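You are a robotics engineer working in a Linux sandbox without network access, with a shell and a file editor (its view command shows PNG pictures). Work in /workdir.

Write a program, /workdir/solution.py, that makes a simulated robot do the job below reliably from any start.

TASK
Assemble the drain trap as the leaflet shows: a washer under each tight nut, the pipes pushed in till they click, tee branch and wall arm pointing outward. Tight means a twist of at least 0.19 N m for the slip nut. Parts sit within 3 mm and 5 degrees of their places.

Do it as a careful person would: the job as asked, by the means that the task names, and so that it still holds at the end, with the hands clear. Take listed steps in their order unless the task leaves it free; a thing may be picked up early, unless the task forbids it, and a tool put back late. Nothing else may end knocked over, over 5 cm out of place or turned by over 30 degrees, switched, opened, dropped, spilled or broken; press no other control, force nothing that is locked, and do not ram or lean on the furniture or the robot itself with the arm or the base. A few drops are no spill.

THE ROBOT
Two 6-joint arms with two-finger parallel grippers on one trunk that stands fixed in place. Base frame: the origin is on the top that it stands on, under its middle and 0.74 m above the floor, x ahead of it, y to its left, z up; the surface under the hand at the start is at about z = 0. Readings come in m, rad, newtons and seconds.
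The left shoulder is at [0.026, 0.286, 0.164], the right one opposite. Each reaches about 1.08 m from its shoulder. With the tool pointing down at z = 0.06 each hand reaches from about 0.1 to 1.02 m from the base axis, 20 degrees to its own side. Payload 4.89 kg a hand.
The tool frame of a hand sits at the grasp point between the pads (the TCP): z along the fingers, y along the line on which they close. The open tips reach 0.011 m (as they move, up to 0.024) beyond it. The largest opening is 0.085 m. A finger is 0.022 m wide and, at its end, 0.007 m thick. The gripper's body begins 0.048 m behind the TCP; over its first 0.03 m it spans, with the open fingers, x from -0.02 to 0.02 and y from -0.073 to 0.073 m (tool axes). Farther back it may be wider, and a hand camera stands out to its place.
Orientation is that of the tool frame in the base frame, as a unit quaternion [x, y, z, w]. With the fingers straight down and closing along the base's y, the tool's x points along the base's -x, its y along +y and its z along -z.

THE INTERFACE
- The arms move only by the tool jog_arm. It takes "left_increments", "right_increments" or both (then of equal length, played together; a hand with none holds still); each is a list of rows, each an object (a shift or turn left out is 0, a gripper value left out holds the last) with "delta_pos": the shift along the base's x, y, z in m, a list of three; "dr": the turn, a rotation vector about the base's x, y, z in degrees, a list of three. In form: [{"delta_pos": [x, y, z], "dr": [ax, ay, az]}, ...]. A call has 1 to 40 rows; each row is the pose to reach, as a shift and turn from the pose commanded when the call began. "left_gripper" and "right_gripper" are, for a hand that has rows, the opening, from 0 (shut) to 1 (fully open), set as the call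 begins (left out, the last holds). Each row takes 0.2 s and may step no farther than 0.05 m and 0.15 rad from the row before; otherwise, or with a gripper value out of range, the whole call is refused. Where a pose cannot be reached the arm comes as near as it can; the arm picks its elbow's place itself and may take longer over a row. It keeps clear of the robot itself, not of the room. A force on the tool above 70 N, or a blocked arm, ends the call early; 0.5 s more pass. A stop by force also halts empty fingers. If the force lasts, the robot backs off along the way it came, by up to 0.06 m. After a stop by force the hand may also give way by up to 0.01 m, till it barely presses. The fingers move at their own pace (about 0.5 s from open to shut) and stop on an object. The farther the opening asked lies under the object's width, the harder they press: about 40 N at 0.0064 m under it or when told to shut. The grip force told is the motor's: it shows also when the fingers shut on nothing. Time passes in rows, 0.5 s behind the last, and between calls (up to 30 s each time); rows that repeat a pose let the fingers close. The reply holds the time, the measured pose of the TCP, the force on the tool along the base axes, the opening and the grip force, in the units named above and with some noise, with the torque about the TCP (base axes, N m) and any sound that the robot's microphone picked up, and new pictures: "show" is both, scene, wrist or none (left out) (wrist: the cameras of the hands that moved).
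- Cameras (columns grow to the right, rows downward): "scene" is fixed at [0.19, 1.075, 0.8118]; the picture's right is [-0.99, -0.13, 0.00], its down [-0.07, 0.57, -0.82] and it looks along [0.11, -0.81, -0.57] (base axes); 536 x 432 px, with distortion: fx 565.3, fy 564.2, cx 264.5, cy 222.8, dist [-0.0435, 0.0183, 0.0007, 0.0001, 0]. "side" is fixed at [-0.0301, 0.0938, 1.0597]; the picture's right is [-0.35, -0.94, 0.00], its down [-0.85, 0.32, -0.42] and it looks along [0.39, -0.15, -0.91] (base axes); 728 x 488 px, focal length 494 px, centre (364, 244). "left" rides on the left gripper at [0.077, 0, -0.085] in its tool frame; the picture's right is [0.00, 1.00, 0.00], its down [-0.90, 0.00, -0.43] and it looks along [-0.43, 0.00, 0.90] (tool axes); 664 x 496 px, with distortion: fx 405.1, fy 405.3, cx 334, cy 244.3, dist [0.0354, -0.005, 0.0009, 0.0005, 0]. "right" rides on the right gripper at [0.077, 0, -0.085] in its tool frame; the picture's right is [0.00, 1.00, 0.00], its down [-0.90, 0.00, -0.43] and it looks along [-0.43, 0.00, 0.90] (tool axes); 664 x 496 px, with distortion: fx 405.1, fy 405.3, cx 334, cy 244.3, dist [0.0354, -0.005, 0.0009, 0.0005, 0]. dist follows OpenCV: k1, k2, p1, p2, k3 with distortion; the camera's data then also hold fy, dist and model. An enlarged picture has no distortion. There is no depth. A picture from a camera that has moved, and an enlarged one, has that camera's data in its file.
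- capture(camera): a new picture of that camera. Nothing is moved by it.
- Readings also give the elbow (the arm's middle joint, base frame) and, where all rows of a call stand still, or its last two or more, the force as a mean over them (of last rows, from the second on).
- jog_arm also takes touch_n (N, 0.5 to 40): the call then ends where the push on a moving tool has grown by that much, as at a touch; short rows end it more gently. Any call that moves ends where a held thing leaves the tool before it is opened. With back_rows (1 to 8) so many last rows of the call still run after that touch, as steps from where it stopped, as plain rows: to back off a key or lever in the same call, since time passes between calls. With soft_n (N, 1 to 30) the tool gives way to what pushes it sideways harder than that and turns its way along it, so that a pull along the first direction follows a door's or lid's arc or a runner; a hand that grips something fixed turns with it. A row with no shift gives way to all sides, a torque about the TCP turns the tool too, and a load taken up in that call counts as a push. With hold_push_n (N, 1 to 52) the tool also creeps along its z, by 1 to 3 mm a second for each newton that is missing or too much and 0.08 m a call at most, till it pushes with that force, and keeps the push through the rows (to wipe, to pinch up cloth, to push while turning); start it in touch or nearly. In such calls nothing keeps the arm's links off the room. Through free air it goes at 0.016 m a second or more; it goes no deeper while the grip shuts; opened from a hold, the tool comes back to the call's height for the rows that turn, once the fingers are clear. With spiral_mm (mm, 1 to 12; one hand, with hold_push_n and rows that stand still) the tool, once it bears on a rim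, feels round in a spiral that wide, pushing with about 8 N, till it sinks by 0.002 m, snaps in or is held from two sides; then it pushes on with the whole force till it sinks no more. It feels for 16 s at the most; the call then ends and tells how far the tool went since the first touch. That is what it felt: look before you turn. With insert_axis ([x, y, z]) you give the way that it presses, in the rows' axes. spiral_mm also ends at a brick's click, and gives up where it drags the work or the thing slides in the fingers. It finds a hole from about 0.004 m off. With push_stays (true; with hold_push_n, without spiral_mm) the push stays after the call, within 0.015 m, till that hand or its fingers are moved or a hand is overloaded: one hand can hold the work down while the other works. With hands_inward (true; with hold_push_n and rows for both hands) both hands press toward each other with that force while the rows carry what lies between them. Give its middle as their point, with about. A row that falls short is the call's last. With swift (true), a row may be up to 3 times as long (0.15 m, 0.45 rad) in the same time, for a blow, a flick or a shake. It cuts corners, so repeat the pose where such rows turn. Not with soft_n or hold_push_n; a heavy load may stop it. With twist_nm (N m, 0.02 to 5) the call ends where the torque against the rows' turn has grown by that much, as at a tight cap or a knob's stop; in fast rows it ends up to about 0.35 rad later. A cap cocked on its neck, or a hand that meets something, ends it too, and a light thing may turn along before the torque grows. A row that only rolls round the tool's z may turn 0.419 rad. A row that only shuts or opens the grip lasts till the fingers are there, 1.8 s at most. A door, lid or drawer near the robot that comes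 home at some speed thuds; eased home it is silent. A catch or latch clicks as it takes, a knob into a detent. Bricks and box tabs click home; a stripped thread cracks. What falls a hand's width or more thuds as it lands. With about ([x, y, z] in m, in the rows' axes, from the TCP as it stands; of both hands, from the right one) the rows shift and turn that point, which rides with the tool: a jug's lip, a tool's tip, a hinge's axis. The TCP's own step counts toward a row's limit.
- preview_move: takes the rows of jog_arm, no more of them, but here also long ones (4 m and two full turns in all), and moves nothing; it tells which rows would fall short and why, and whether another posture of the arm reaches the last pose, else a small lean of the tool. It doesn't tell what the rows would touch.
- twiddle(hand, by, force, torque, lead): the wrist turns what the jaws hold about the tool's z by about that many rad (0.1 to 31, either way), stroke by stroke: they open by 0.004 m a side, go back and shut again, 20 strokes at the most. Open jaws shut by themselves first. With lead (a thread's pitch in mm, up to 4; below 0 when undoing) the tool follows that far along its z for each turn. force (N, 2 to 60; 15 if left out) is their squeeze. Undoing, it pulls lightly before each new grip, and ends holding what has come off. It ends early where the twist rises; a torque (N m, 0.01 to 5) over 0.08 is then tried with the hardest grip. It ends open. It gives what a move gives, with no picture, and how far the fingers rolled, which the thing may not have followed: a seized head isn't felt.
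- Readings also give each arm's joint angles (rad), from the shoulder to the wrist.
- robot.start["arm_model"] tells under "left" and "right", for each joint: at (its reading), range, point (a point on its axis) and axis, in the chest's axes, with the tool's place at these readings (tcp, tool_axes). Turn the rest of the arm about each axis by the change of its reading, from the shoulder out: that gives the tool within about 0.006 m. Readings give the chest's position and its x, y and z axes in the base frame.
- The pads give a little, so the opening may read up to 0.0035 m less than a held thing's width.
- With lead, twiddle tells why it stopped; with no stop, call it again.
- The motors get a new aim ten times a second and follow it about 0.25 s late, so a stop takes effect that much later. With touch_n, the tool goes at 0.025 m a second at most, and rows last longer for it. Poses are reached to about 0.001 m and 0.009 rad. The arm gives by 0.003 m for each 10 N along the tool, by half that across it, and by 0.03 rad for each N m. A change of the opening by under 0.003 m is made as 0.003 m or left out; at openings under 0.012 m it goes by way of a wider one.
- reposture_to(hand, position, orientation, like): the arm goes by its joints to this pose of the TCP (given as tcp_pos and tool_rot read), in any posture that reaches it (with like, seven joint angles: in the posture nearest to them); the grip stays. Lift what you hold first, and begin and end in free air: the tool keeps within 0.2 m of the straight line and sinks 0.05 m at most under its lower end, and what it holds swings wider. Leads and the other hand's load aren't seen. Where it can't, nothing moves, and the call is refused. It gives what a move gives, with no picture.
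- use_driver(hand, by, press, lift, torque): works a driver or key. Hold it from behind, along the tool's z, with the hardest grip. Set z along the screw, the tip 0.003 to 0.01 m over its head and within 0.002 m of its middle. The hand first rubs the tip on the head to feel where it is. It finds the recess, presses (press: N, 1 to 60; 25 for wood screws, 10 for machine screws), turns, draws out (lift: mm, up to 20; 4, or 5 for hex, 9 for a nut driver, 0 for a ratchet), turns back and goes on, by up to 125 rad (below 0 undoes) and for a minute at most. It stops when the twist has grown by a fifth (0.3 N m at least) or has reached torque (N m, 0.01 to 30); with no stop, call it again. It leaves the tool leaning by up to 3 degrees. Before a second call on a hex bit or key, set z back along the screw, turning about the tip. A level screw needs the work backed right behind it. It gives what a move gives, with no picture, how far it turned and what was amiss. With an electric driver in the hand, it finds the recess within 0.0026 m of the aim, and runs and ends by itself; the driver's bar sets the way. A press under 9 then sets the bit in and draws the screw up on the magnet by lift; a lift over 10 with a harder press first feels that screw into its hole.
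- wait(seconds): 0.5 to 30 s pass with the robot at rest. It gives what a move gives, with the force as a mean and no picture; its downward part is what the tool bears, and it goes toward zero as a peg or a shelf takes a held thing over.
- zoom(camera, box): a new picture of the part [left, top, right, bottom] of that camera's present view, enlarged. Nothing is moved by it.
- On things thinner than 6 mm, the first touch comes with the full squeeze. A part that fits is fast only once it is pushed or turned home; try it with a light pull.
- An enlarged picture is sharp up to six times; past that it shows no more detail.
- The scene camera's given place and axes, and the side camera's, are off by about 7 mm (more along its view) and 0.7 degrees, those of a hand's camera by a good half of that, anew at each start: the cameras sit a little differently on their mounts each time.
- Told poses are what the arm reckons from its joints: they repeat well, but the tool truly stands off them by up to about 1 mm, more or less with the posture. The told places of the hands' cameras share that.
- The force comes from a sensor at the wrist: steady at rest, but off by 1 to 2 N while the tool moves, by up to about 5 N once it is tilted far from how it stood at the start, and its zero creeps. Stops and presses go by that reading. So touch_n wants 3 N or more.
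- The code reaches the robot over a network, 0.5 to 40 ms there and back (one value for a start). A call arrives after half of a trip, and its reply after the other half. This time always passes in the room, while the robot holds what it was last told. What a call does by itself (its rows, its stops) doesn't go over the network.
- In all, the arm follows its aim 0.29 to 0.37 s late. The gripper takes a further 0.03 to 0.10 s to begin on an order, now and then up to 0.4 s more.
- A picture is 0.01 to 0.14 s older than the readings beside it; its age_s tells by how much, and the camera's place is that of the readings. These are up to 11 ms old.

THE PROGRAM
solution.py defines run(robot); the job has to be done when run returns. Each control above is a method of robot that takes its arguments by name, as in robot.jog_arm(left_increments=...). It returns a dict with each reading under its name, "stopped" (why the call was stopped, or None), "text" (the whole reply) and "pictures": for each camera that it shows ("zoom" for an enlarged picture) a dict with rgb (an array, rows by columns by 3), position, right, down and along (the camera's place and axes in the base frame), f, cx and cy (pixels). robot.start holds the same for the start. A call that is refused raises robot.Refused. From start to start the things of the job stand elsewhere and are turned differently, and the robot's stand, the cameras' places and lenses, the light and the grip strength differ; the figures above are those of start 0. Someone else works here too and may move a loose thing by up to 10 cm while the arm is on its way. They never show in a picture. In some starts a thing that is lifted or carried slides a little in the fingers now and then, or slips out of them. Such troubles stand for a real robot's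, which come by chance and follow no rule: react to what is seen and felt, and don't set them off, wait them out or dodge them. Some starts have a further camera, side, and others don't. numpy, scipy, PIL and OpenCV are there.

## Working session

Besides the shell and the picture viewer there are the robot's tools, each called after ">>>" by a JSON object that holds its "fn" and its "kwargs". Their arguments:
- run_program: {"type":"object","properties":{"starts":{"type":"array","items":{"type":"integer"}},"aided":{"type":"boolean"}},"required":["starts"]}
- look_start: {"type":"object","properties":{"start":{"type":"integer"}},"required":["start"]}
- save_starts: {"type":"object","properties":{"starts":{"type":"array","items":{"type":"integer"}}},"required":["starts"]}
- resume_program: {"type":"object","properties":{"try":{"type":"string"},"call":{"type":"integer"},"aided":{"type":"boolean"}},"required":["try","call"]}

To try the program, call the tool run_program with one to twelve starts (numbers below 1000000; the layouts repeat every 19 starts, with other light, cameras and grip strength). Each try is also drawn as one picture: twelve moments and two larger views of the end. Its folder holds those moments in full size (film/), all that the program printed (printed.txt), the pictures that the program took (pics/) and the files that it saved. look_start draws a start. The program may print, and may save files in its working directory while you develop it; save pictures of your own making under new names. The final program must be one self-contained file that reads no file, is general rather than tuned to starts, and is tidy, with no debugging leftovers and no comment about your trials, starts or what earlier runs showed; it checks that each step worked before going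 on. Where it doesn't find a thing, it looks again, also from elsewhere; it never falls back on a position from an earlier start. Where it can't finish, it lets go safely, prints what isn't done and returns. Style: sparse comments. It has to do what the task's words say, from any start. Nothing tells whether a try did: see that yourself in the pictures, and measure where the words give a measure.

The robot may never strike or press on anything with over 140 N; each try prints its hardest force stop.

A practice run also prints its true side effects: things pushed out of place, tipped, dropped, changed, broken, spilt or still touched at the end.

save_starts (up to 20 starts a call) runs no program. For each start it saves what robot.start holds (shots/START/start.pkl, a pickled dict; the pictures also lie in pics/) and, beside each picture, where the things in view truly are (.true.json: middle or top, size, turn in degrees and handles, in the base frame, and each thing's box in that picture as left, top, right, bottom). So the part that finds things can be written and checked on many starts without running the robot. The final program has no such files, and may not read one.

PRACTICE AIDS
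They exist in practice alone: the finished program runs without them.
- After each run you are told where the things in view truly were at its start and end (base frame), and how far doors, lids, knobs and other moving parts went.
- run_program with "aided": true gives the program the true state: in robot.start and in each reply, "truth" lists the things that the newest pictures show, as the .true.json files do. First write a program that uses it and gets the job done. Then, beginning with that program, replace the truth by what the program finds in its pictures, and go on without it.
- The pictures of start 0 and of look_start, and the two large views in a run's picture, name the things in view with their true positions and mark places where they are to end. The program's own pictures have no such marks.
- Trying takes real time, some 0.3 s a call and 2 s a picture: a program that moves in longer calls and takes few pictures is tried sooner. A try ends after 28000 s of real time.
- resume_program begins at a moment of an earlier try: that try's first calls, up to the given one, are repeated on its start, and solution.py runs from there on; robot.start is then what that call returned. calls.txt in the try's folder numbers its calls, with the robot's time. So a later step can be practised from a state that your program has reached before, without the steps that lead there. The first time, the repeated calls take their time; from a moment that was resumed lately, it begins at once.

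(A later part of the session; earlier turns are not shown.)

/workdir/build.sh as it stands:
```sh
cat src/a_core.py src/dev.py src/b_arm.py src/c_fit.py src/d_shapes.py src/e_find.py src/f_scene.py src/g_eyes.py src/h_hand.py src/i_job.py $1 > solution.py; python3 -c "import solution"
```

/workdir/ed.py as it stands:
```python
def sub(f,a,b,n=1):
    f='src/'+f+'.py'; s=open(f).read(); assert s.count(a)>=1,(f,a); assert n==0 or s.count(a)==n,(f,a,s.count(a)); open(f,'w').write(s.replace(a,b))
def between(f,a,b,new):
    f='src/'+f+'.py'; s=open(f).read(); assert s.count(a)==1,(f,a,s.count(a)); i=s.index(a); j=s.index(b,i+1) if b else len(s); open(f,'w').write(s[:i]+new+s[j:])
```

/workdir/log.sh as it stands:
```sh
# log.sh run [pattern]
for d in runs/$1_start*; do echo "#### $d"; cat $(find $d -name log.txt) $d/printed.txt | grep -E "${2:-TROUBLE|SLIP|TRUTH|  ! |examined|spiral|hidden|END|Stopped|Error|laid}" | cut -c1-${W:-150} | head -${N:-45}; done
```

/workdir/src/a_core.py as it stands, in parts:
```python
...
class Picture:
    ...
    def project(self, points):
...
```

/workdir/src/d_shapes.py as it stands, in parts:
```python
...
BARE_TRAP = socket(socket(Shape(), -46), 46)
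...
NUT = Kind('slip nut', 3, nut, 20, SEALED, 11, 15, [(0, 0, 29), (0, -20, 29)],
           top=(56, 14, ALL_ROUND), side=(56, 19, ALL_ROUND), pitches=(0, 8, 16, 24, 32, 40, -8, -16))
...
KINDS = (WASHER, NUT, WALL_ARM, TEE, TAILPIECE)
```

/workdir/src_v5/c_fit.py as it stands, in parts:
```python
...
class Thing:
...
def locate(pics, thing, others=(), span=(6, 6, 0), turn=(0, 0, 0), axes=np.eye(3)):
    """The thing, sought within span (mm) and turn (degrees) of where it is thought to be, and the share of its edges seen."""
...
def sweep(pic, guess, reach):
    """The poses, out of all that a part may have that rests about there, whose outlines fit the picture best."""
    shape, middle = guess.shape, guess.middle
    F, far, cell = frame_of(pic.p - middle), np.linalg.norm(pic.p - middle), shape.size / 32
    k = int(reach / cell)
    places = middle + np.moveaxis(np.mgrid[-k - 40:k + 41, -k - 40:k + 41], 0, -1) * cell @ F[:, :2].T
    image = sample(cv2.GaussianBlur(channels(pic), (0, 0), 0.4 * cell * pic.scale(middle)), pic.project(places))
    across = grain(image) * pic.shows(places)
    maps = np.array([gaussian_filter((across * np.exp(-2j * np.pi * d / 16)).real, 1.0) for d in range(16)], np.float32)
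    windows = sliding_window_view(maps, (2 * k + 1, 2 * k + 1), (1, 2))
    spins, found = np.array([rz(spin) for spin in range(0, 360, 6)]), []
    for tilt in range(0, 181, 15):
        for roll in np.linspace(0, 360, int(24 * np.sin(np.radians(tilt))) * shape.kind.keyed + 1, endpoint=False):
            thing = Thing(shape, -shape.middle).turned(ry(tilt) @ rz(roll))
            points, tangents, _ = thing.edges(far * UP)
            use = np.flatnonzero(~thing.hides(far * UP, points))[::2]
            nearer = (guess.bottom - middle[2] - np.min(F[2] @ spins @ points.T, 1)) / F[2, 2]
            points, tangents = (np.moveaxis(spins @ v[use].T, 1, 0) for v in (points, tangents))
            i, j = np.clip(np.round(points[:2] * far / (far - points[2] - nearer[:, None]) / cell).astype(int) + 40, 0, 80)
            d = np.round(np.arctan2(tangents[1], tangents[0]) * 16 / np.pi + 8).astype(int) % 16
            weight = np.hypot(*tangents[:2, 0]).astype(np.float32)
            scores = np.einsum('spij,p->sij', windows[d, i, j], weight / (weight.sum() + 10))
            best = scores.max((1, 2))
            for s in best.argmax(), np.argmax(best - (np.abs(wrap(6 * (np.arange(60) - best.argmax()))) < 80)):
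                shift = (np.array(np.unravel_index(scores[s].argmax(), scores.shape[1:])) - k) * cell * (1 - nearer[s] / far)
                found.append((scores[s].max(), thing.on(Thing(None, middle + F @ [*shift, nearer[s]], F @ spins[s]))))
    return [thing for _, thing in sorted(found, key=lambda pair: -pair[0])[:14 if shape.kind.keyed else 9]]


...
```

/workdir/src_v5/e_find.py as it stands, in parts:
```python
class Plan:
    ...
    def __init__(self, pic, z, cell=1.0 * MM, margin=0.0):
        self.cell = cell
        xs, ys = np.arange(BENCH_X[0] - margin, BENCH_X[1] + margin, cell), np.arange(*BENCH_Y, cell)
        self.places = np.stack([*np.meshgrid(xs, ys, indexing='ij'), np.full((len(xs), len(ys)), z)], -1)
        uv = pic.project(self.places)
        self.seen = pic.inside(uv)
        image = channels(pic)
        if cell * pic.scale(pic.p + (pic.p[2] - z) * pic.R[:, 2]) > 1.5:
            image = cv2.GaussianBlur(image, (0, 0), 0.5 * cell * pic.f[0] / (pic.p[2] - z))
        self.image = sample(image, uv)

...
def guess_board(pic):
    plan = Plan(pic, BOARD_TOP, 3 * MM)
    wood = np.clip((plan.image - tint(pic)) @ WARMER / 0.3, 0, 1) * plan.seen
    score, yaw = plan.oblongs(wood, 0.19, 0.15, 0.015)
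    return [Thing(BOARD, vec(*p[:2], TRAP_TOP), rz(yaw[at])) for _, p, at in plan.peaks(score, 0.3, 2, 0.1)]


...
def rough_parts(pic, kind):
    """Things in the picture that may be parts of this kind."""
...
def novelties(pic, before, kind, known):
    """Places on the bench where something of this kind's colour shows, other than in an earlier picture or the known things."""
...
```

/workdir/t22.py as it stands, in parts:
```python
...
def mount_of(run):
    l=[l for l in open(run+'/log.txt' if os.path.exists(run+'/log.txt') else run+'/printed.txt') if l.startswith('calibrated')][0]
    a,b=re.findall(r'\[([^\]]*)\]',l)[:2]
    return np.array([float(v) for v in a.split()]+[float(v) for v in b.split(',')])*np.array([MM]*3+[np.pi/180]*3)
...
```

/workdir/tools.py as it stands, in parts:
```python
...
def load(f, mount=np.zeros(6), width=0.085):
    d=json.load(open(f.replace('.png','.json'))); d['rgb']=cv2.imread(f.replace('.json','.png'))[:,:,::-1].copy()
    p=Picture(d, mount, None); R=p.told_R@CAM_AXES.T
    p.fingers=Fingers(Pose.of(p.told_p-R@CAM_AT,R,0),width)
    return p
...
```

>>> {"fn": "run_program", "kwargs": {"starts": [104,105,106,107,108,109,110,111,112,113,114,115]}}

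```text
start 104: the program ran to its end; ended at 808 s after 358 calls; force stops 0; side effects: none; picture: runs/033_start104/film.png
truly, at the start (base frame, m): clamped trap bend middle [0.273, 0.008, 0.059], turned 167.0 degrees; slip washer middle [0.228, 0.34, 0.009], turned -90.0 degrees; slip washer middle [0.228, 0.268, 0.009], turned -90.0 degrees; slip washer middle [0.228, 0.196, 0.009], turned -90.0 degrees; slip nut middle [0.241, -0.251, 0.014], turned -82.0 degrees; slip nut middle [0.252, -0.329, 0.014], turned -82.0 degrees; baffle tee middle [0.321, 0.301, 0.059], turned -90.0 degrees; wall arm middle [0.343, -0.304, 0.059], turned -82.0 degrees; slip nut middle [0.263, -0.408, 0.014], turned -82.0 degrees; tailpiece middle [0.321, 0.198, 0.047], turned -90.0 degrees; drain trap leaflet middle [0.53, -0.289, 0.133], turned -88.0 degrees; blue work t-shirt middle [0.527, 0.098, 0.04], its own corners (two of the hem, then the upper outer ends) [[0.41, 0.108, 0.002], [0.538, 0.117, 0.002], [0.426, -0.006, 0.002], [0.454, 0.169, 0.001]], the middle of its top edge [0.661, 0.074, 0.005], 13% lying open; slip washer tray middle [0.276, 0.268, 0.015], turned -90.0 degrees; slip nut tray middle [0.295, -0.323, 0.038], turned -82.0 degrees
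truly, at the end (base frame, m): clamped trap bend middle [0.273, 0.009, 0.059], turned 166.0 degrees; slip washer middle [0.318, -0.002, 0.206], turned -128.0 degrees; slip washer middle [0.229, 0.02, 0.12], turned -131.0 degrees; slip washer middle [0.318, -0.002, 0.12], turned -90.0 degrees; slip nut middle [0.318, -0.002, 0.117], turned -76.0 degrees; slip nut middle [0.228, 0.02, 0.117], turned -96.0 degrees; baffle tee middle [0.331, -0.005, 0.149], turned 167.0 degrees; wall arm middle [0.172, 0.034, 0.149], turned 166.0 degrees; slip nut middle [0.318, -0.002, 0.203], turned -76.0 degrees; tailpiece middle [0.318, -0.002, 0.223], turned -82.0 degrees; slip washer tray middle [0.276, 0.268, 0.015], turned -90.0 degrees; blue work t-shirt middle [0.527, 0.098, 0.04], its own corners (two of the hem, then the upper outer ends) [[0.41, 0.108, 0.002], [0.538, 0.117, 0.002], [0.426, -0.006, 0.002], [0.454, 0.169, 0.001]], the middle of its top edge [0.661, 0.074, 0.005], 13% lying open; grinding chamber leaflet middle [0.629, -0.115, 0.813], turned -90.0 degrees

start 105: the simulator could not run this start; take another

start 106: the simulator could not run this start; take another

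start 107: the program ran to its end; ended at 952 s after 424 calls; force stops 0; side effects: none; picture: runs/033_start107/film.png
truly, at the start (base frame, m): clamped trap bend middle [0.172, -0.064, 0.059], turned 61.0 degrees; slip washer middle [0.181, 0.276, 0.009], turned -91.0 degrees; slip washer middle [0.179, 0.204, 0.009], turned -91.0 degrees; slip washer middle [0.178, 0.132, 0.009], turned -91.0 degrees; slip nut middle [0.191, -0.275, 0.014], turned -84.0 degrees; slip nut middle [0.199, -0.354, 0.014], turned -84.0 degrees; baffle tee middle [0.273, 0.236, 0.059], turned -91.0 degrees; wall arm middle [0.291, -0.332, 0.059], turned -84.0 degrees; slip nut middle [0.208, -0.432, 0.014], turned -84.0 degrees; tailpiece middle [0.271, 0.132, 0.047], turned -91.0 degrees; blue work t-shirt middle [0.477, 0.049, 0.04], its own corners (two of the hem, then the upper outer ends) [[0.36, 0.059, 0.002], [0.488, 0.067, 0.002], [0.377, -0.055, 0.002], [0.404, 0.119, 0.001]], the middle of its top edge [0.611, 0.025, 0.005], 13% lying open; folded work t-shirt middle [0.479, -0.721, 0.037], turned -89.0 degrees; folded work t-shirt middle [0.496, -0.716, 0.017], turned -91.0 degrees; shirt board middle [0.485, -0.717, 0.004], turned -90.0 degrees; drain trap leaflet middle [0.493, -0.334, 0.133], turned -93.0 degrees
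truly, at the end (base frame, m): clamped trap bend middle [0.17, -0.062, 0.059], turned 58.0 degrees; slip washer middle [0.145, -0.1, 0.206], turned -112.0 degrees; slip washer middle [0.195, -0.022, 0.12], turned -113.0 degrees; slip washer middle [0.146, -0.1, 0.12], turned -93.0 degrees; slip nut middle [0.194, -0.023, 0.117], turned -79.0 degrees; slip nut middle [0.145, -0.101, 0.203], turned -19.0 degrees; baffle tee middle [0.138, -0.112, 0.149], turned 58.0 degrees; wall arm middle [0.225, 0.027, 0.149], turned 58.0 degrees; slip nut middle [0.145, -0.101, 0.117], turned 179.0 degrees; tailpiece middle [0.145, -0.101, 0.223], turned -88.0 degrees; slip washer tray middle [0.227, 0.203, 0.015], turned -91.0 degrees; grinding chamber leaflet middle [0.579, -0.165, 0.813], turned -90.0 degrees; blue work t-shirt middle [0.477, 0.049, 0.04], its own corners (two of the hem, then the upper outer ends) [[0.36, 0.059, 0.002], [0.488, 0.067, 0.002], [0.377, -0.055, 0.002], [0.404, 0.119, 0.001]], the middle of its top edge [0.611, 0.025, 0.005], 13% lying open

start 108: the program did not end by itself; ended at 98 s after 87 calls; force stops 0; side effects: none; picture: runs/033_start108/film.png
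truly, at the start (base frame, m): clamped trap bend middle [0.217, -0.081, 0.059], turned -13.0 degrees; slip washer middle [0.203, 0.278, 0.009], turned -87.0 degrees; slip washer middle [0.207, 0.206, 0.009], turned -87.0 degrees; slip washer middle [0.211, 0.134, 0.009], turned -87.0 degrees; slip nut middle [0.196, -0.271, 0.014], turned -86.0 degrees; slip nut middle [0.202, -0.35, 0.014], turned -86.0 degrees; baffle tee middle [0.298, 0.245, 0.059], turned -87.0 degrees; wall arm middle [0.294, -0.33, 0.059], turned -86.0 degrees; slip nut middle [0.208, -0.428, 0.014], turned -86.0 degrees; tailpiece middle [0.303, 0.141, 0.047], turned -87.0 degrees; blue work t-shirt middle [0.477, 0.048, 0.04], its own corners (two of the hem, then the upper outer ends) [[0.36, 0.058, 0.002], [0.488, 0.067, 0.002], [0.376, -0.056, 0.002], [0.404, 0.119, 0.001]], the middle of its top edge [0.611, 0.024, 0.005], 13% lying open; folded work t-shirt middle [0.479, -0.721, 0.037], turned -89.0 degrees; folded work t-shirt middle [0.496, -0.716, 0.017], turned -91.0 degrees; shirt board middle [0.485, -0.717, 0.004], turned -90.0 degrees; drain trap leaflet middle [0.493, -0.336, 0.133], turned -85.0 degrees; slip washer tray middle [0.255, 0.209, 0.015], turned -87.0 degrees
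truly, at the end (base frame, m): clamped trap bend middle [0.217, -0.081, 0.059], turned -13.0 degrees; slip washer middle [0.203, 0.278, 0.009], turned -87.0 degrees; slip washer middle [0.207, 0.206, 0.009], turned -87.0 degrees; slip washer middle [0.211, 0.134, 0.009], turned -87.0 degrees; slip nut middle [0.196, -0.271, 0.014], turned -86.0 degrees; slip nut middle [0.202, -0.35, 0.014], turned -86.0 degrees; baffle tee middle [0.298, 0.245, 0.059], turned -87.0 degrees; wall arm middle [0.294, -0.33, 0.059], turned -86.0 degrees; slip nut middle [0.208, -0.428, 0.014], turned -86.0 degrees; tailpiece middle [0.303, 0.141, 0.047], turned -87.0 degrees; blue work t-shirt middle [0.477, 0.048, 0.04], its own corners (two of the hem, then the upper outer ends) [[0.36, 0.058, 0.002], [0.488, 0.067, 0.002], [0.376, -0.056, 0.002], [0.404, 0.119, 0.001]], the middle of its top edge [0.611, 0.024, 0.005], 13% lying open; grinding chamber leaflet middle [0.579, -0.165, 0.813], turned -90.0 degrees; slip washer tray middle [0.255, 0.209, 0.015], turned -87.0 degrees; slip nut tray middle [0.246, -0.346, 0.038], turned -86.0 degrees

start 109: the simulator could not run this start; take another

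start 110: the simulator could not run this start; take another

start 111: the simulator could not run this start; take another

start 112: the simulator could not run this start; take another

start 113: the program ran to its end; ended at 748 s after 351 calls; force stops 0; side effects: none; picture: runs/033_start113/film.png
truly, at the start (base frame, m): clamped trap bend middle [0.231, -0.04, 0.059], turned -81.0 degrees; slip washer middle [0.225, 0.322, 0.009], turned -88.0 degrees; slip washer middle [0.228, 0.25, 0.009], turned -88.0 degrees; slip washer middle [0.231, 0.179, 0.009], turned -88.0 degrees; slip nut middle [0.232, -0.21, 0.014], turned -90.0 degrees; slip nut middle [0.233, -0.289, 0.014], turned -90.0 degrees; baffle tee middle [0.32, 0.287, 0.059], turned -88.0 degrees; wall arm middle [0.327, -0.277, 0.059], turned -90.0 degrees; slip nut middle [0.233, -0.368, 0.014], turned -90.0 degrees; tailpiece middle [0.323, 0.184, 0.047], turned -88.0 degrees; drain trap leaflet middle [0.536, -0.263, 0.133], turned -100.0 degrees; blue work t-shirt middle [0.527, 0.098, 0.04], its own corners (two of the hem, then the upper outer ends) [[0.41, 0.108, 0.002], [0.538, 0.117, 0.002], [0.426, -0.006, 0.002], [0.454, 0.169, 0.001]], the middle of its top edge [0.661, 0.074, 0.005], 13% lying open; slip washer tray middle [0.276, 0.252, 0.015], turned -88.0 degrees; folded work t-shirt middle [0.529, -0.671, 0.037], turned -89.0 degrees; folded work t-shirt middle [0.546, -0.666, 0.017], turned -91.0 degrees; shirt board middle [0.535, -0.667, 0.004], turned -90.0 degrees
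truly, at the end (base frame, m): clamped trap bend middle [0.23, -0.038, 0.059], turned -82.0 degrees; slip washer middle [0.224, 0.008, 0.206], turned -107.0 degrees; slip washer middle [0.236, -0.083, 0.12], turned -108.0 degrees; slip washer middle [0.224, 0.007, 0.12], turned -110.0 degrees; slip nut middle [0.224, 0.008, 0.117], turned -85.0 degrees; slip nut middle [0.236, -0.084, 0.117], turned -104.0 degrees; baffle tee middle [0.222, 0.021, 0.149], turned -82.0 degrees; wall arm middle [0.245, -0.141, 0.149], turned -81.0 degrees; slip nut middle [0.224, 0.008, 0.203], turned -104.0 degrees; tailpiece middle [0.224, 0.008, 0.223], turned -84.0 degrees; slip washer tray middle [0.276, 0.252, 0.015], turned -88.0 degrees; blue work t-shirt middle [0.527, 0.098, 0.04], its own corners (two of the hem, then the upper outer ends) [[0.41, 0.108, 0.002], [0.538, 0.117, 0.002], [0.426, -0.006, 0.002], [0.454, 0.169, 0.001]], the middle of its top edge [0.661, 0.074, 0.005], 13% lying open; grinding chamber leaflet middle [0.629, -0.115, 0.813], turned -90.0 degrees

start 114: the program did not end by itself; ended at 138 s after 109 calls; force stops 0; side effects: none; picture: runs/033_start114/film.png
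truly, at the start (base frame, m): clamped trap bend middle [0.221, -0.012, 0.059], turned -31.0 degrees; slip washer middle [0.251, 0.341, 0.009], turned -92.0 degrees; slip washer middle [0.248, 0.269, 0.009], turned -92.0 degrees; slip washer middle [0.246, 0.197, 0.009], turned -92.0 degrees; slip nut middle [0.228, -0.259, 0.014], turned -78.0 degrees; slip nut middle [0.245, -0.337, 0.014], turned -78.0 degrees; baffle tee middle [0.343, 0.298, 0.059], turned -92.0 degrees; wall arm middle [0.334, -0.306, 0.059], turned -78.0 degrees; slip nut middle [0.261, -0.414, 0.014], turned -78.0 degrees; tailpiece middle [0.339, 0.195, 0.047], turned -92.0 degrees; drain trap leaflet middle [0.525, -0.3, 0.133], turned -90.0 degrees; blue work t-shirt middle [0.527, 0.098, 0.04], its own corners (two of the hem, then the upper outer ends) [[0.41, 0.108, 0.002], [0.538, 0.117, 0.002], [0.426, -0.006, 0.002], [0.454, 0.169, 0.001]], the middle of its top edge [0.661, 0.074, 0.005], 13% lying open; slip nut tray middle [0.288, -0.328, 0.038], turned -78.0 degrees; slip washer tray middle [0.296, 0.267, 0.015], turned -92.0 degrees
truly, at the end (base frame, m): clamped trap bend middle [0.221, -0.012, 0.059], turned -31.0 degrees; slip washer middle [0.251, 0.341, 0.009], turned -92.0 degrees; slip washer middle [0.249, 0.269, 0.009], turned -92.0 degrees; slip washer middle [0.282, 0.202, 0.009], turned -91.0 degrees; slip nut middle [0.228, -0.259, 0.014], turned -78.0 degrees; slip nut middle [0.245, -0.337, 0.014], turned -78.0 degrees; baffle tee middle [0.343, 0.299, 0.059], turned -92.0 degrees; wall arm middle [0.334, -0.306, 0.059], turned -78.0 degrees; slip nut middle [0.261, -0.414, 0.014], turned -78.0 degrees; tailpiece middle [0.339, 0.195, 0.047], turned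 -92.0 degrees; slip washer tray middle [0.296, 0.267, 0.015], turned -92.0 degrees; blue work t-shirt middle [0.527, 0.098, 0.04], its own corners (two of the hem, then the upper outer ends) [[0.41, 0.108, 0.002], [0.538, 0.117, 0.002], [0.426, -0.006, 0.002], [0.454, 0.169, 0.001]], the middle of its top edge [0.661, 0.074, 0.005], 13% lying open; grinding chamber leaflet middle [0.629, -0.115, 0.813], turned -90.0 degrees

start 115: the simulator could not run this start; take another
```

```bash
cd /workdir; df -h . /tmp | cat; free -m; nproc; du -sh runs; ls runs/033_start108 runs/033_start105 2>&1 | head -20; for s in 108 114; do echo "## $s"; tail -3 runs/033_start$s/log.txt; tail -5 runs/033_start$s/printed.txt; tail -3 runs/033_start$s/calls.txt | cut -c1-200; done; cat /sys/fs/cgroup/memory.max /sys/fs/cgroup/memory.peak /sys/fs/cgroup/memory.events 2>/dev/null
```

```text
Filesystem      Size  Used Avail Use% Mounted on
/dev/vda        252G  6.0G   76G   8% /
/dev/vda        252G  6.0G   76G   8% /
               total        used        free      shared  buff/cache   available
Mem:            3984         365        3534          13         318        3618
Swap:              0           0           0
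2
4.4G	runs
runs/033_start105:
log.txt
pics
printed.txt
solution.py

runs/033_start108:
calls.txt
film
film.png
log.txt
pics
printed.txt
solution.py
## 108
     ? wall arm [ 292.6 -338.4   94.6] y97.2 t0.0 s0.33 [ 293.  -337.9   94.2] y97.5 t0.0 s0.27
     ? wall arm [289.9 119.3  93.9] y50.3 t0.0 s0.29 [289.8 120.2  94.1] y51.1 t0.0 s0.17
     ? wall arm [369.2 219.8  93. ] y-128.0 t0.0 s0.31 [367.8 220.2  93.1] y-127.3 t0.0 s0.26
85 97.1 s zoom
86 97.5 s zoom
87 97.7 s zoom
## 114
take washer [245.3 195.6 151.2] y-60.0 l[ 0.2 -0.1] part [245.9 196.7  14. ] y-0.0 t0.0 s0.99
take washer [246.  196.7  31.5] y-60.0 l[ 0.3 -0.2] part [241.3 195.7  13.9] y-0.0 t0.0 s0.05
TROUBLE t129 the washer is not to be found
107 136.5 s preview_move
108 138.3 s jog_arm
109 138.4 s zoom
```

```bash
cd /workdir && for s in 104 105 106 107 108 109 110 111 112 113 114 115; do echo "## $s $(stat -c %y runs/033_start$s/solution.py | cut -c12-19) $(stat -c %y runs/033_start$s/log.txt | cut -c12-19) $(ls runs/033_start$s/pics | wc -l) | $(tail -1 runs/033_start$s/log.txt | cut -c1-110) | $(cat runs/033_start$s/printed.txt | tail -2)"; done; dmesg 2>/dev/null | tail -8 | cut -c1-200
```

```text
## 104 07:22:20 07:48:29 254 | END 0 t808 real 1569 | 
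## 105 07:22:32 07:27:55 114 |      ? tailpiece [321.5 195.1  88.3] y0.0 t0.0 s0.32 [320.3 196.   87.7] y0.0 t0.0 s0.36 | 
## 106 07:22:38 07:27:56 114 |      ? slip nut [355.8 200.6  23.9] y-0.0 t0.0 s0.29 [354.  202.8  22.6] y-0.0 t0.0 s0.43 | 
## 107 07:22:37 07:50:03 284 | END 0 t952 real 1644 | 
## 108 07:22:02 07:24:52 122 |      ? wall arm [369.2 219.8  93. ] y-128.0 t0.0 s0.31 [367.8 220.2  93.1] y-127.3 t0.0 s0.26 | 
## 109 07:22:01 07:27:54 120 |  closed [236.7 181.6  30.3] y-59.9 l[0.1 0.2] 44.4 [-0.1 -0.1  0.3] 34.7 | 
## 110 07:22:35 07:27:56 130 |      ? tailpiece [233.9 209.6  87.9] y0.0 t0.0 s0.32 [231.2 210.6  88.3] y0.0 t0.0 s0.35 | 
## 111 07:22:16 07:27:57 122 |      ? slip nut [358.5  36.2  22.2] y0.0 t0.0 s0.63 [359.2  36.   21.1] y0.0 t0.0 s0.65 | 
## 112 07:22:01 07:27:55 136 |   gap [ 0.2 -0.   0.3] [ 0.6 -0.4  0.3] True | 
## 113 07:22:18 07:48:03 244 | END 0 t748 real 1544 | 
## 114 07:22:01 07:27:52 140 | TROUBLE t129 the washer is not to be found | 
## 115 07:22:19 07:27:57 130 |      ? slip nut [219.5 257.6  21.5] y0.0 t0.0 s0.28 [222.4 260.2  21.8] y0.0 t0.0 s0.34 | 
```

```bash
cd /workdir && cat > t39.py <<'EOF'
import resource,tracemalloc,time
from t32 import *
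def rss(): return resource.getrusage(resource.RUSAGE_SELF).ru_maxrss//1024
print('base',rss())
run='runs/033_start104'; m=mount_of(run); fs=sorted(glob.glob(run+'/pics/*left.png'),key=lambda f:int(os.path.basename(f).split('_')[0])); pic=load(fs[3],m); b=load(fs[4],m)
def T(name,f):
    tracemalloc.start(); t0=time.time(); f(); print(name,tracemalloc.get_traced_memory()[1]>>20,'MB %.2fs'%(time.time()-t0)); tracemalloc.stop()
T('board',lambda:guess_board(pic))
for k in KINDS: T('rough '+k.name,lambda:list(rough_parts(pic,k)))
T('nov',lambda:novelties(pic,b,NUT,[]))
c=pic.p+.4*pic.R[:,2]
for k in KINDS: T('sweep '+k.name,lambda:sweep(pic,Thing(k.fallen,c),.055 if k.is_pipe else .034))
T('locate',lambda:locate([pic],Thing(BARE_TRAP,c),span=(18,18,6)))
print(rss())
EOF
python3 t39.py; rm -rf runs/00* runs/01* runs/02[0-7]*
```

```text
base 93
board 33 MB 0.12s
rough washer 68 MB 0.34s
rough slip nut 68 MB 0.54s
rough wall arm 68 MB 1.31s
rough tee 68 MB 2.45s
rough tailpiece 68 MB 0.49s
nov 35 MB 0.17s
sweep washer 266 MB 0.55s
sweep slip nut 148 MB 0.28s
sweep wall arm 46 MB 2.18s
sweep tee 100 MB 3.73s
sweep tailpiece 133 MB 0.30s
locate 37 MB 0.18s
407
```

```bash
cd /workdir && cat > e8.py <<'EOF'
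from ed import *
sub('c_fit',"""            scores = np.einsum('spij,p->sij', windows[d, i, j], weight / (weight.sum() + 10))
""","""            scores = np.array([np.einsum('pij,p->ij', windows[at], weight) for at in zip(d, i, j)]) / (weight.sum() + 10)
""")
sub('e_find',"uv = pic.project(self.places)","uv = np.array([pic.project(row) for row in self.places], np.float32)")
EOF
python3 e8.py && bash build.sh && python3 t39.py; N=30 bash log.sh 033 "TROUBLE|  ! t[0-9]* [^s]|examined|spiral|hidden|END|Stopped|Error|laid|shoved" | grep -v "^####.*\(05\|06\|09\|10\|11\|12\|15\)$"
```

```text
base 93
board 33 MB 0.13s
rough washer 28 MB 0.37s
rough slip nut 63 MB 0.59s
rough wall arm 68 MB 1.39s
rough tee 63 MB 2.47s
rough tailpiece 62 MB 0.58s
nov 35 MB 0.25s
sweep washer 12 MB 0.24s
sweep slip nut 7 MB 0.19s
sweep wall arm 5 MB 1.87s
sweep tee 5 MB 2.69s
sweep tailpiece 7 MB 0.19s
locate 37 MB 0.18s
181
#### runs/033_start104
END 0 t808 real 1569
#### runs/033_start107
TROUBLE t204 the slip nut is not to be found
  examined slip nut [ 206.4 -431.7   25.1] y0.0 t0.7 s0.71
hidden tailpiece
END 0 t952 real 1644
#### runs/033_start108
#### runs/033_start113
END 0 t748 real 1544
#### runs/033_start114
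TROUBLE t129 the washer is not to be found
```

>>> {"fn": "run_program", "kwargs": {"starts": [124,125,127,128,129,130]}}

```text
start 124: the program ran to its end; ended at 699 s after 362 calls; force stops 0; side effects: none; picture: runs/034_start124/film.png
truly, at the start (base frame, m): clamped trap bend middle [0.264, -0.019, 0.059], turned 175.0 degrees; slip washer middle [0.248, 0.329, 0.009], turned -91.0 degrees; slip washer middle [0.248, 0.257, 0.009], turned -91.0 degrees; slip washer middle [0.247, 0.185, 0.009], turned -91.0 degrees; slip nut middle [0.245, -0.241, 0.014], turned -98.0 degrees; slip nut middle [0.234, -0.319, 0.014], turned -98.0 degrees; baffle tee middle [0.341, 0.289, 0.059], turned -91.0 degrees; wall arm middle [0.329, -0.32, 0.059], turned -98.0 degrees; slip nut middle [0.223, -0.398, 0.014], turned -98.0 degrees; tailpiece middle [0.34, 0.185, 0.047], turned -91.0 degrees; drain trap leaflet middle [0.52, -0.254, 0.133], turned -88.0 degrees; blue work t-shirt middle [0.527, 0.098, 0.04], its own corners (two of the hem, then the upper outer ends) [[0.41, 0.108, 0.002], [0.538, 0.117, 0.002], [0.426, -0.006, 0.002], [0.454, 0.169, 0.001]], the middle of its top edge [0.661, 0.074, 0.005], 13% lying open; slip washer tray middle [0.296, 0.256, 0.015], turned -91.0 degrees; slip nut tray middle [0.278, -0.325, 0.038], turned -98.0 degrees
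truly, at the end (base frame, m): clamped trap bend middle [0.263, -0.018, 0.059], turned 175.0 degrees; slip washer middle [0.309, -0.022, 0.206], turned -91.0 degrees; slip washer middle [0.217, -0.014, 0.12], turned -112.0 degrees; slip washer middle [0.309, -0.022, 0.12], turned -91.0 degrees; slip nut middle [0.217, -0.014, 0.117], turned -92.0 degrees; slip nut middle [0.309, -0.022, 0.117], turned -93.0 degrees; baffle tee middle [0.322, -0.023, 0.149], turned 175.0 degrees; wall arm middle [0.16, -0.009, 0.149], turned 175.0 degrees; slip nut middle [0.309, -0.022, 0.203], turned -132.0 degrees; tailpiece middle [0.309, -0.022, 0.223], turned -90.0 degrees; slip washer tray middle [0.296, 0.256, 0.015], turned -91.0 degrees; blue work t-shirt middle [0.527, 0.098, 0.04], its own corners (two of the hem, then the upper outer ends) [[0.41, 0.108, 0.002], [0.538, 0.117, 0.002], [0.426, -0.006, 0.002], [0.454, 0.169, 0.001]], the middle of its top edge [0.661, 0.074, 0.005], 13% lying open; grinding chamber leaflet middle [0.629, -0.115, 0.813], turned -90.0 degrees

start 125: the program ran to its end; ended at 764 s after 404 calls; force stops 0; side effects: none; picture: runs/034_start125/film.png
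truly, at the start (base frame, m): clamped trap bend middle [0.186, -0.024, 0.059], turned 69.0 degrees; slip washer middle [0.252, 0.341, 0.009], turned -88.0 degrees; slip washer middle [0.255, 0.269, 0.009], turned -88.0 degrees; slip washer middle [0.257, 0.197, 0.009], turned -88.0 degrees; slip nut middle [0.259, -0.233, 0.014], turned -98.0 degrees; slip nut middle [0.248, -0.311, 0.014], turned -98.0 degrees; baffle tee middle [0.347, 0.306, 0.059], turned -88.0 degrees; wall arm middle [0.343, -0.312, 0.059], turned -98.0 degrees; slip nut middle [0.237, -0.39, 0.014], turned -98.0 degrees; tailpiece middle [0.35, 0.203, 0.047], turned -88.0 degrees; drain trap leaflet middle [0.531, -0.291, 0.133], turned -92.0 degrees; blue work t-shirt middle [0.527, 0.098, 0.04], its own corners (two of the hem, then the upper outer ends) [[0.41, 0.108, 0.002], [0.538, 0.117, 0.002], [0.426, -0.006, 0.002], [0.454, 0.169, 0.001]], the middle of its top edge [0.661, 0.074, 0.005], 13% lying open; slip washer tray middle [0.303, 0.271, 0.015], turned -88.0 degrees; slip nut tray middle [0.292, -0.317, 0.038], turned -98.0 degrees
truly, at the end (base frame, m): clamped trap bend middle [0.185, -0.022, 0.059], turned 70.0 degrees; slip washer middle [0.169, -0.066, 0.206], turned -110.0 degrees; slip washer middle [0.201, 0.021, 0.12], turned -147.0 degrees; slip washer middle [0.169, -0.065, 0.12], turned -83.0 degrees; slip nut middle [0.169, -0.065, 0.117], turned -91.0 degrees; slip nut middle [0.201, 0.021, 0.117], turned -99.0 degrees; baffle tee middle [0.164, -0.078, 0.149], turned 70.0 degrees; wall arm middle [0.221, 0.075, 0.149], turned 70.0 degrees; slip nut middle [0.169, -0.065, 0.203], turned -112.0 degrees; tailpiece middle [0.169, -0.065, 0.223], turned -82.0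 degrees; slip washer tray middle [0.303, 0.271, 0.015], turned -88.0 degrees; blue work t-shirt middle [0.527, 0.098, 0.04], its own corners (two of the hem, then the upper outer ends) [[0.41, 0.108, 0.002], [0.538, 0.117, 0.002], [0.426, -0.006, 0.002], [0.454, 0.169, 0.001]], the middle of its top edge [0.661, 0.074, 0.005], 13% lying open; grinding chamber leaflet middle [0.629, -0.115, 0.813], turned -90.0 degrees

start 127: the program ran to its end; ended at 685 s after 363 calls; force stops 0; side effects: none; picture: runs/034_start127/film.png
truly, at the start (base frame, m): clamped trap bend middle [0.217, -0.081, 0.059], turned -13.0 degrees; slip washer middle [0.202, 0.278, 0.009], turned -87.0 degrees; slip washer middle [0.207, 0.206, 0.009], turned -87.0 degrees; slip washer middle [0.211, 0.134, 0.009], turned -87.0 degrees; slip nut middle [0.196, -0.271, 0.014], turned -86.0 degrees; slip nut middle [0.202, -0.35, 0.014], turned -86.0 degrees; baffle tee middle [0.297, 0.245, 0.059], turned -87.0 degrees; wall arm middle [0.295, -0.33, 0.059], turned -86.0 degrees; slip nut middle [0.208, -0.428, 0.014], turned -86.0 degrees; tailpiece middle [0.303, 0.141, 0.047], turned -87.0 degrees; drain trap leaflet middle [0.493, -0.336, 0.133], turned -85.0 degrees; blue work t-shirt middle [0.477, 0.049, 0.04], its own corners (two of the hem, then the upper outer ends) [[0.36, 0.059, 0.002], [0.488, 0.067, 0.002], [0.377, -0.055, 0.002], [0.404, 0.119, 0.001]], the middle of its top edge [0.611, 0.025, 0.005], 13% lying open; slip nut tray middle [0.246, -0.346, 0.038], turned -86.0 degrees; slip washer tray middle [0.254, 0.209, 0.015], turned -87.0 degrees; folded work t-shirt middle [0.479, -0.721, 0.037], turned -89.0 degrees; folded work t-shirt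 middle [0.496, -0.716, 0.017], turned -91.0 degrees
truly, at the end (base frame, m): clamped trap bend middle [0.217, -0.079, 0.059], turned -14.0 degrees; slip washer middle [0.173, -0.068, 0.206], turned -87.0 degrees; slip washer middle [0.262, -0.09, 0.12], turned -108.0 degrees; slip washer middle [0.173, -0.068, 0.12], turned -108.0 degrees; slip nut middle [0.172, -0.068, 0.117], turned -80.0 degrees; slip nut middle [0.262, -0.09, 0.117], turned -20.0 degrees; baffle tee middle [0.159, -0.065, 0.149], turned -14.0 degrees; wall arm middle [0.318, -0.103, 0.149], turned -13.0 degrees; slip nut middle [0.172, -0.068, 0.203], turned -159.0 degrees; tailpiece middle [0.172, -0.068, 0.223], turned -82.0 degrees; slip washer tray middle [0.254, 0.209, 0.015], turned -87.0 degrees; grinding chamber leaflet middle [0.579, -0.165, 0.813], turned -90.0 degrees; blue work t-shirt middle [0.477, 0.049, 0.04], its own corners (two of the hem, then the upper outer ends) [[0.36, 0.059, 0.002], [0.488, 0.067, 0.002], [0.377, -0.055, 0.002], [0.404, 0.119, 0.001]], the middle of its top edge [0.611, 0.025, 0.005], 13% lying open

start 128: the program ran to its end; ended at 704 s after 373 calls; force stops 0; side effects: none; picture: runs/034_start128/film.png
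truly, at the start (base frame, m): clamped trap bend middle [0.194, -0.008, 0.059], turned -99.0 degrees; slip washer middle [0.236, 0.328, 0.009], turned -90.0 degrees; slip washer middle [0.236, 0.256, 0.009], turned -90.0 degrees; slip washer middle [0.237, 0.184, 0.009], turned -90.0 degrees; slip nut middle [0.244, -0.248, 0.014], turned -99.0 degrees; slip nut middle [0.231, -0.326, 0.014], turned -99.0 degrees; baffle tee middle [0.329, 0.289, 0.059], turned -90.0 degrees; wall arm middle [0.326, -0.329, 0.059], turned -99.0 degrees; slip nut middle [0.218, -0.404, 0.014], turned -99.0 degrees; tailpiece middle [0.33, 0.186, 0.047], turned -90.0 degrees; blue work t-shirt middle [0.527, 0.098, 0.04], its own corners (two of the hem, then the upper outer ends) [[0.41, 0.108, 0.002], [0.538, 0.117, 0.002], [0.426, -0.006, 0.002], [0.454, 0.169, 0.001]], the middle of its top edge [0.661, 0.074, 0.005], 13% lying open; drain trap leaflet middle [0.515, -0.3, 0.133], turned -90.0 degrees; slip washer tray middle [0.284, 0.256, 0.015], turned -90.0 degrees; slip nut tray middle [0.274, -0.333, 0.038], turned -99.0 degrees; grinding chamber leaflet middle [0.629, -0.115, 0.813], turned -90.0 degrees
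truly, at the end (base frame, m): clamped trap bend middle [0.193, -0.007, 0.059], turned -99.0 degrees; slip washer middle [0.2, 0.039, 0.206], turned -109.0 degrees; slip washer middle [0.186, -0.052, 0.12], turned -110.0 degrees; slip washer middle [0.2, 0.038, 0.12], turned -90.0 degrees; slip nut middle [0.2, 0.038, 0.117], turned 30.0 degrees; slip nut middle [0.187, -0.053, 0.117], turned -114.0 degrees; baffle tee middle [0.202, 0.052, 0.149], turned -99.0 degrees; wall arm middle [0.178, -0.11, 0.149], turned -98.0 degrees; slip nut middle [0.2, 0.038, 0.203], turned -13.0 degrees; tailpiece middle [0.2, 0.038, 0.223], turned -82.0 degrees; slip washer tray middle [0.284, 0.256, 0.015], turned -90.0 degrees; blue work t-shirt middle [0.527, 0.098, 0.04], its own corners (two of the hem, then the upper outer ends) [[0.41, 0.108, 0.002], [0.538, 0.117, 0.002], [0.426, -0.006, 0.002], [0.454, 0.169, 0.001]], the middle of its top edge [0.661, 0.074, 0.005], 13% lying open; grinding chamber leaflet middle [0.629, -0.115, 0.813], turned -90.0 degrees

start 129: the program ran to its end; ended at 701 s after 357 calls; force stops 0; side effects: none; picture: runs/034_start129/film.png
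truly, at the start (base frame, m): clamped trap bend middle [0.24, 0.003, 0.059], turned 159.0 degrees; slip washer middle [0.226, 0.331, 0.009], turned -83.0 degrees; slip washer middle [0.234, 0.259, 0.009], turned -83.0 degrees; slip washer middle [0.243, 0.188, 0.009], turned -83.0 degrees; slip nut middle [0.224, -0.249, 0.014], turned -81.0 degrees; slip nut middle [0.237, -0.327, 0.014], turned -81.0 degrees; baffle tee middle [0.323, 0.303, 0.059], turned -83.0 degrees; wall arm middle [0.328, -0.299, 0.059], turned -81.0 degrees; slip nut middle [0.25, -0.405, 0.014], turned -81.0 degrees; tailpiece middle [0.335, 0.201, 0.047], turned -83.0 degrees; drain trap leaflet middle [0.524, -0.29, 0.133], turned -93.0 degrees; blue work t-shirt middle [0.527, 0.098, 0.04], its own corners (two of the hem, then the upper outer ends) [[0.41, 0.108, 0.002], [0.538, 0.117, 0.002], [0.426, -0.006, 0.002], [0.454, 0.169, 0.001]], the middle of its top edge [0.661, 0.074, 0.005], 13% lying open; slip nut tray middle [0.281, -0.32, 0.038], turned -81.0 degrees; slip washer tray middle [0.282, 0.265, 0.015], turned -83.0 degrees
truly, at the end (base frame, m): clamped trap bend middle [0.24, 0.005, 0.059], turned 159.0 degrees; slip washer middle [0.283, -0.012, 0.206], turned -122.0 degrees; slip washer middle [0.197, 0.021, 0.12], turned -103.0 degrees; slip washer middle [0.283, -0.012, 0.12], turned -105.0 degrees; slip nut middle [0.283, -0.012, 0.117], turned -75.0 degrees; slip nut middle [0.197, 0.021, 0.117], turned -97.0 degrees; baffle tee middle [0.296, -0.017, 0.149], turned 159.0 degrees; wall arm middle [0.143, 0.042, 0.149], turned 159.0 degrees; slip nut middle [0.283, -0.012, 0.203], turned -74.0 degrees; tailpiece middle [0.283, -0.012, 0.223], turned -83.0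 degrees; slip washer tray middle [0.282, 0.265, 0.015], turned -83.0 degrees; blue work t-shirt middle [0.527, 0.098, 0.04], its own corners (two of the hem, then the upper outer ends) [[0.41, 0.108, 0.002], [0.538, 0.117, 0.002], [0.426, -0.006, 0.002], [0.454, 0.169, 0.001]], the middle of its top edge [0.661, 0.074, 0.005], 13% lying open; grinding chamber leaflet middle [0.629, -0.115, 0.813], turned -90.0 degrees

start 130: the program ran to its end; ended at 726 s after 359 calls; force stops 0; side effects: none; picture: runs/034_start130/film.png
truly, at the start (base frame, m): clamped trap bend middle [0.187, -0.121, 0.059], turned 0.0 degrees; slip washer middle [0.248, 0.225, 0.009], turned -94.0 degrees; slip washer middle [0.243, 0.153, 0.009], turned -94.0 degrees; slip washer middle [0.239, 0.081, 0.009], turned -94.0 degrees; slip nut middle [0.248, -0.298, 0.014], turned -84.0 degrees; slip nut middle [0.256, -0.376, 0.014], turned -84.0 degrees; baffle tee middle [0.338, 0.181, 0.059], turned -94.0 degrees; wall arm middle [0.348, -0.355, 0.059], turned -84.0 degrees; slip nut middle [0.264, -0.455, 0.014], turned -84.0 degrees; tailpiece middle [0.332, 0.077, 0.047], turned -94.0 degrees; drain trap leaflet middle [0.526, -0.385, 0.133], turned -90.0 degrees; blue work t-shirt middle [0.527, -0.001, 0.04], its own corners (two of the hem, then the upper outer ends) [[0.41, 0.009, 0.002], [0.538, 0.017, 0.002], [0.427, -0.105, 0.002], [0.454, 0.069, 0.001]], the middle of its top edge [0.661, -0.025, 0.005], 13% lying open; slip nut tray middle [0.3, -0.372, 0.038], turned -84.0 degrees; slip washer tray middle [0.291, 0.15, 0.015], turned -94.0 degrees
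truly, at the end (base frame, m): clamped trap bend middle [0.187, -0.119, 0.059], turned 0.0 degrees; slip washer middle [0.141, -0.119, 0.206], turned -94.0 degrees; slip washer middle [0.233, -0.119, 0.12], turned -112.0 degrees; slip washer middle [0.141, -0.119, 0.12], turned -94.0 degrees; slip nut middle [0.141, -0.119, 0.117], turned -77.0 degrees; slip nut middle [0.233, -0.119, 0.117], turned -100.0 degrees; baffle tee middle [0.127, -0.119, 0.149], turned 0.0 degrees; wall arm middle [0.291, -0.118, 0.149], turned 1.0 degrees; slip nut middle [0.141, -0.119, 0.203], turned 162.0 degrees; tailpiece middle [0.141, -0.119, 0.223], turned -83.0 degrees; slip washer tray middle [0.291, 0.15, 0.015], turned -94.0 degrees; grinding chamber leaflet middle [0.629, -0.215, 0.813], turned -90.0 degrees; blue work t-shirt middle [0.527, -0.001, 0.04], its own corners (two of the hem, then the upper outer ends) [[0.41, 0.009, 0.002], [0.538, 0.017, 0.002], [0.427, -0.105, 0.002], [0.454, 0.069, 0.001]], the middle of its top edge [0.661, -0.025, 0.005], 13% lying open
```

```bash
cd /workdir; N=30 bash log.sh 034 "TROUBLE|  ! t[0-9]* [^s]|examined|spiral|hidden|END|Stopped|Error|laid|shoved"; for s in runs/034*; do echo $s $(grep -c snap $s/log.txt) $(grep -B0 -E "twist" $s/log.txt | awk '{print $2}' | tr '\n' ' '); done
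```

```text
#### runs/034_start124
END 0 t699 real 446
#### runs/034_start125
  ! t121 thud | stopped in row 6 (left hand): the held thing left the tool; the commanded pose is now the measured one [232.9  74.3 165.8] y-52.8 l[ 0
TROUBLE t121 the arm was stopped on its way
  examined washer [230.3 110.5  10.1] y-43.7 t1.3 s0.77
  ! t167 thud | stopped in row 8 (left hand): the held thing left the tool; the commanded pose is now the measured one [229.9 110.9 165.4] y-88.7 l[-0
TROUBLE t167 the arm was stopped on its way
  examined washer [214.4 110.7   9.4] y0.0 t1.0 s0.80
END 0 t764 real 489
#### runs/034_start127
END 0 t685 real 451
#### runs/034_start128
TROUBLE t146 the slip nut is not to be found
  examined slip nut [ 280.  -282.5   24.2] y0.0 t0.8 s0.68
END 0 t704 real 459
#### runs/034_start129
END 0 t701 real 440
#### runs/034_start130
END 0 t726 real 457
runs/034_start124 3 0.34 0.34 0.35
runs/034_start125 3 0.32 0.34 0.36
runs/034_start127 3 0.35 0.35 0.33
runs/034_start128 3 0.31 0.26 0.35 0.35
runs/034_start129 3 0.34 0.35 0.35
runs/034_start130 3 0.33 0.24 0.36 0.36
```

```bash
cd /workdir && grep -l crack runs/*/log.txt; cat > final.sh <<'EOF'
cat src/a_core.py src/b_arm.py src/c_fit.py src/d_shapes.py src/e_find.py src/f_scene.py src/g_eyes.py src/h_hand.py src/i_job.py | grep -v '#DEV$' > ${1:-solution.py}
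EOF
bash final.sh fin.py; wc fin.py; for f in src/[a-i]_*.py; do grep -v '#DEV$' $f | awk -v f=$f 'length>124{print f": "$0}'; done | cut -c5- | wc -l; python3 -c "import black" 2>&1; python3 -c "import yapf" 2>&1;  python3 -c "import autopep8" 2>&1; awk '{n=length; c[int(n/10)]++} END{for(k=10;k<17;k++) print k*10, c[k]}' fin.py
```

```text
 1978 12343 99330 fin.py
46
Traceback (most recent call last):
  File "<string>", line 1, in <module>
    import black
ModuleNotFoundError: No module named 'black'
Traceback (most recent call last):
  File "<string>", line 1, in <module>
    import yapf
ModuleNotFoundError: No module named 'yapf'
Traceback (most recent call last):
  File "<string>", line 1, in <module>
    import autopep8
ModuleNotFoundError: No module named 'autopep8'
100 80
110 74
120 62
130 19
140 4
150 1
160 
```

```bash
cd /workdir && for f in src/[a-i]_*.py; do grep -v '#DEV$' $f | awk -v f=${f:4:1} 'length>130{print f"|"$0}'; done
```

```text
b|        return np.vstack([np.linspace(self.shoulder * [1, 1, 0], self.shoulder, 5), self.shoulder - np.outer([0.4, 0.8, 1.2], self.offset),
c|    best = [Thing(guesses[i].shape, guesses[i].p + shifts[scores[i].argmax()], guesses[i].R) for i in np.argsort(-scores.max(1))[:5]]
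d|                stretches=[(0, -77, 0, 38.1), (0, -48, 0, 38.1), (10, -10, 45, 38.1)] + [(x, 0, 90, 38.1) for x in (48, 73, 98, 122)])
e|                bands = [(u < 0) & (np.abs(sign * v - width / 2 - d * margin / 2) < margin / 2) for sign in (1, -1) for d in (-1, 1)]
f|HAND_BODY = [(0, 0, -90, 38), (0, 0, -125, 42), (0, 0, -160, 45), (0, 0, -200, 45), (0, 0, -242, 55), (77, 0, -97, 28), (50, 0, -118, 25)]
f|        return next((part for part in self.fitted if part.kind is kind and np.linalg.norm(part.p - seat.p - kind.rest * UP) < 0.02), None)
g|        for yaw, distance, pitch in ((0, 0.22, 25), (90, 0.19, 0), (-30, 0.3, 20), (-90, 0.19, 5), (-130, 0.26, -10), (-190, 0.2, 15)):
g|            return np.concatenate([x] + [np.append(((thing.p - pic.p) @ pic.R - at) / vec(0.4, 0.4, 1.5) / MM, x[9] * spread[9] - turn)
g|        for grid in ((xs, [60 * side, 68 * side], [-100]), (xs[abs(xs) > 79], [75 * side], zs), (xs[abs(xs) < 68], [75 * side], zs)):
g|        ranked = sorted(((part, second_best(part)) for part in seen if part.share > 0.55), key=lambda pair: -pair[0].share - pair[1])
g|            if support > 0.3 and len(scene.listed(part.kind)) < part.kind.count and all(flat(other.p - part.p) > 0.04 for other in scene.loose):
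g|            for guesses in [lying_at(kind, pic.p, p, scene.columns()) for p in news] + [[part] for part in rough_parts(pic, kind)]:
g|                if part.bottom > -0.008 and all(np.linalg.norm(part.middle - other.middle) > 0.006 for other in scene.listed(kind)):
g|                     for R in (rot(y * np.radians(a)) for a in range(-90, 91, 9)) for roll in (0, -15, 15)[:1 + 2 * guess.kind.keyed]]
g|            best = max((locate(part.pics, other, (), (10, 1.5, 10), (0.7, 6, 6), axes) for other in swung), key=lambda other: other.share)
h|            seen = (self.eyes.measure_loose if turn > 3 else self.eyes.measure)(part, span, turn * np.array([fallen, fallen, fallen or kind.keyed]))
h|        start, end = self.shove(ring, [(5 * (sign > 0), top - sign * run_up * way, top + sign * 0.022 * way) for sign in signs], UP)
h|        costs = [sum(self.scene.cost(Pose(ring.p + way + 0.01 * UP, yaw), FULL_OPEN, columns, 0.03) > 3 for yaw in range(-150, 1, 30)) for way in ways]
h|            if arm.move(above(short if self.kind.is_pipe else -0.004), step=0.002, touch_n=5) and (short < -0.004 or not self.kind.is_pipe):
i|        self.spare.go(Pose([0.46, -0.15, 0.32]), Pose([0.29, 0.02, 0.32]), Pose([0.25, -0.02, 0.55]), Pose([0.25, -0.05, 0.78], 0, (30, -30)))
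```

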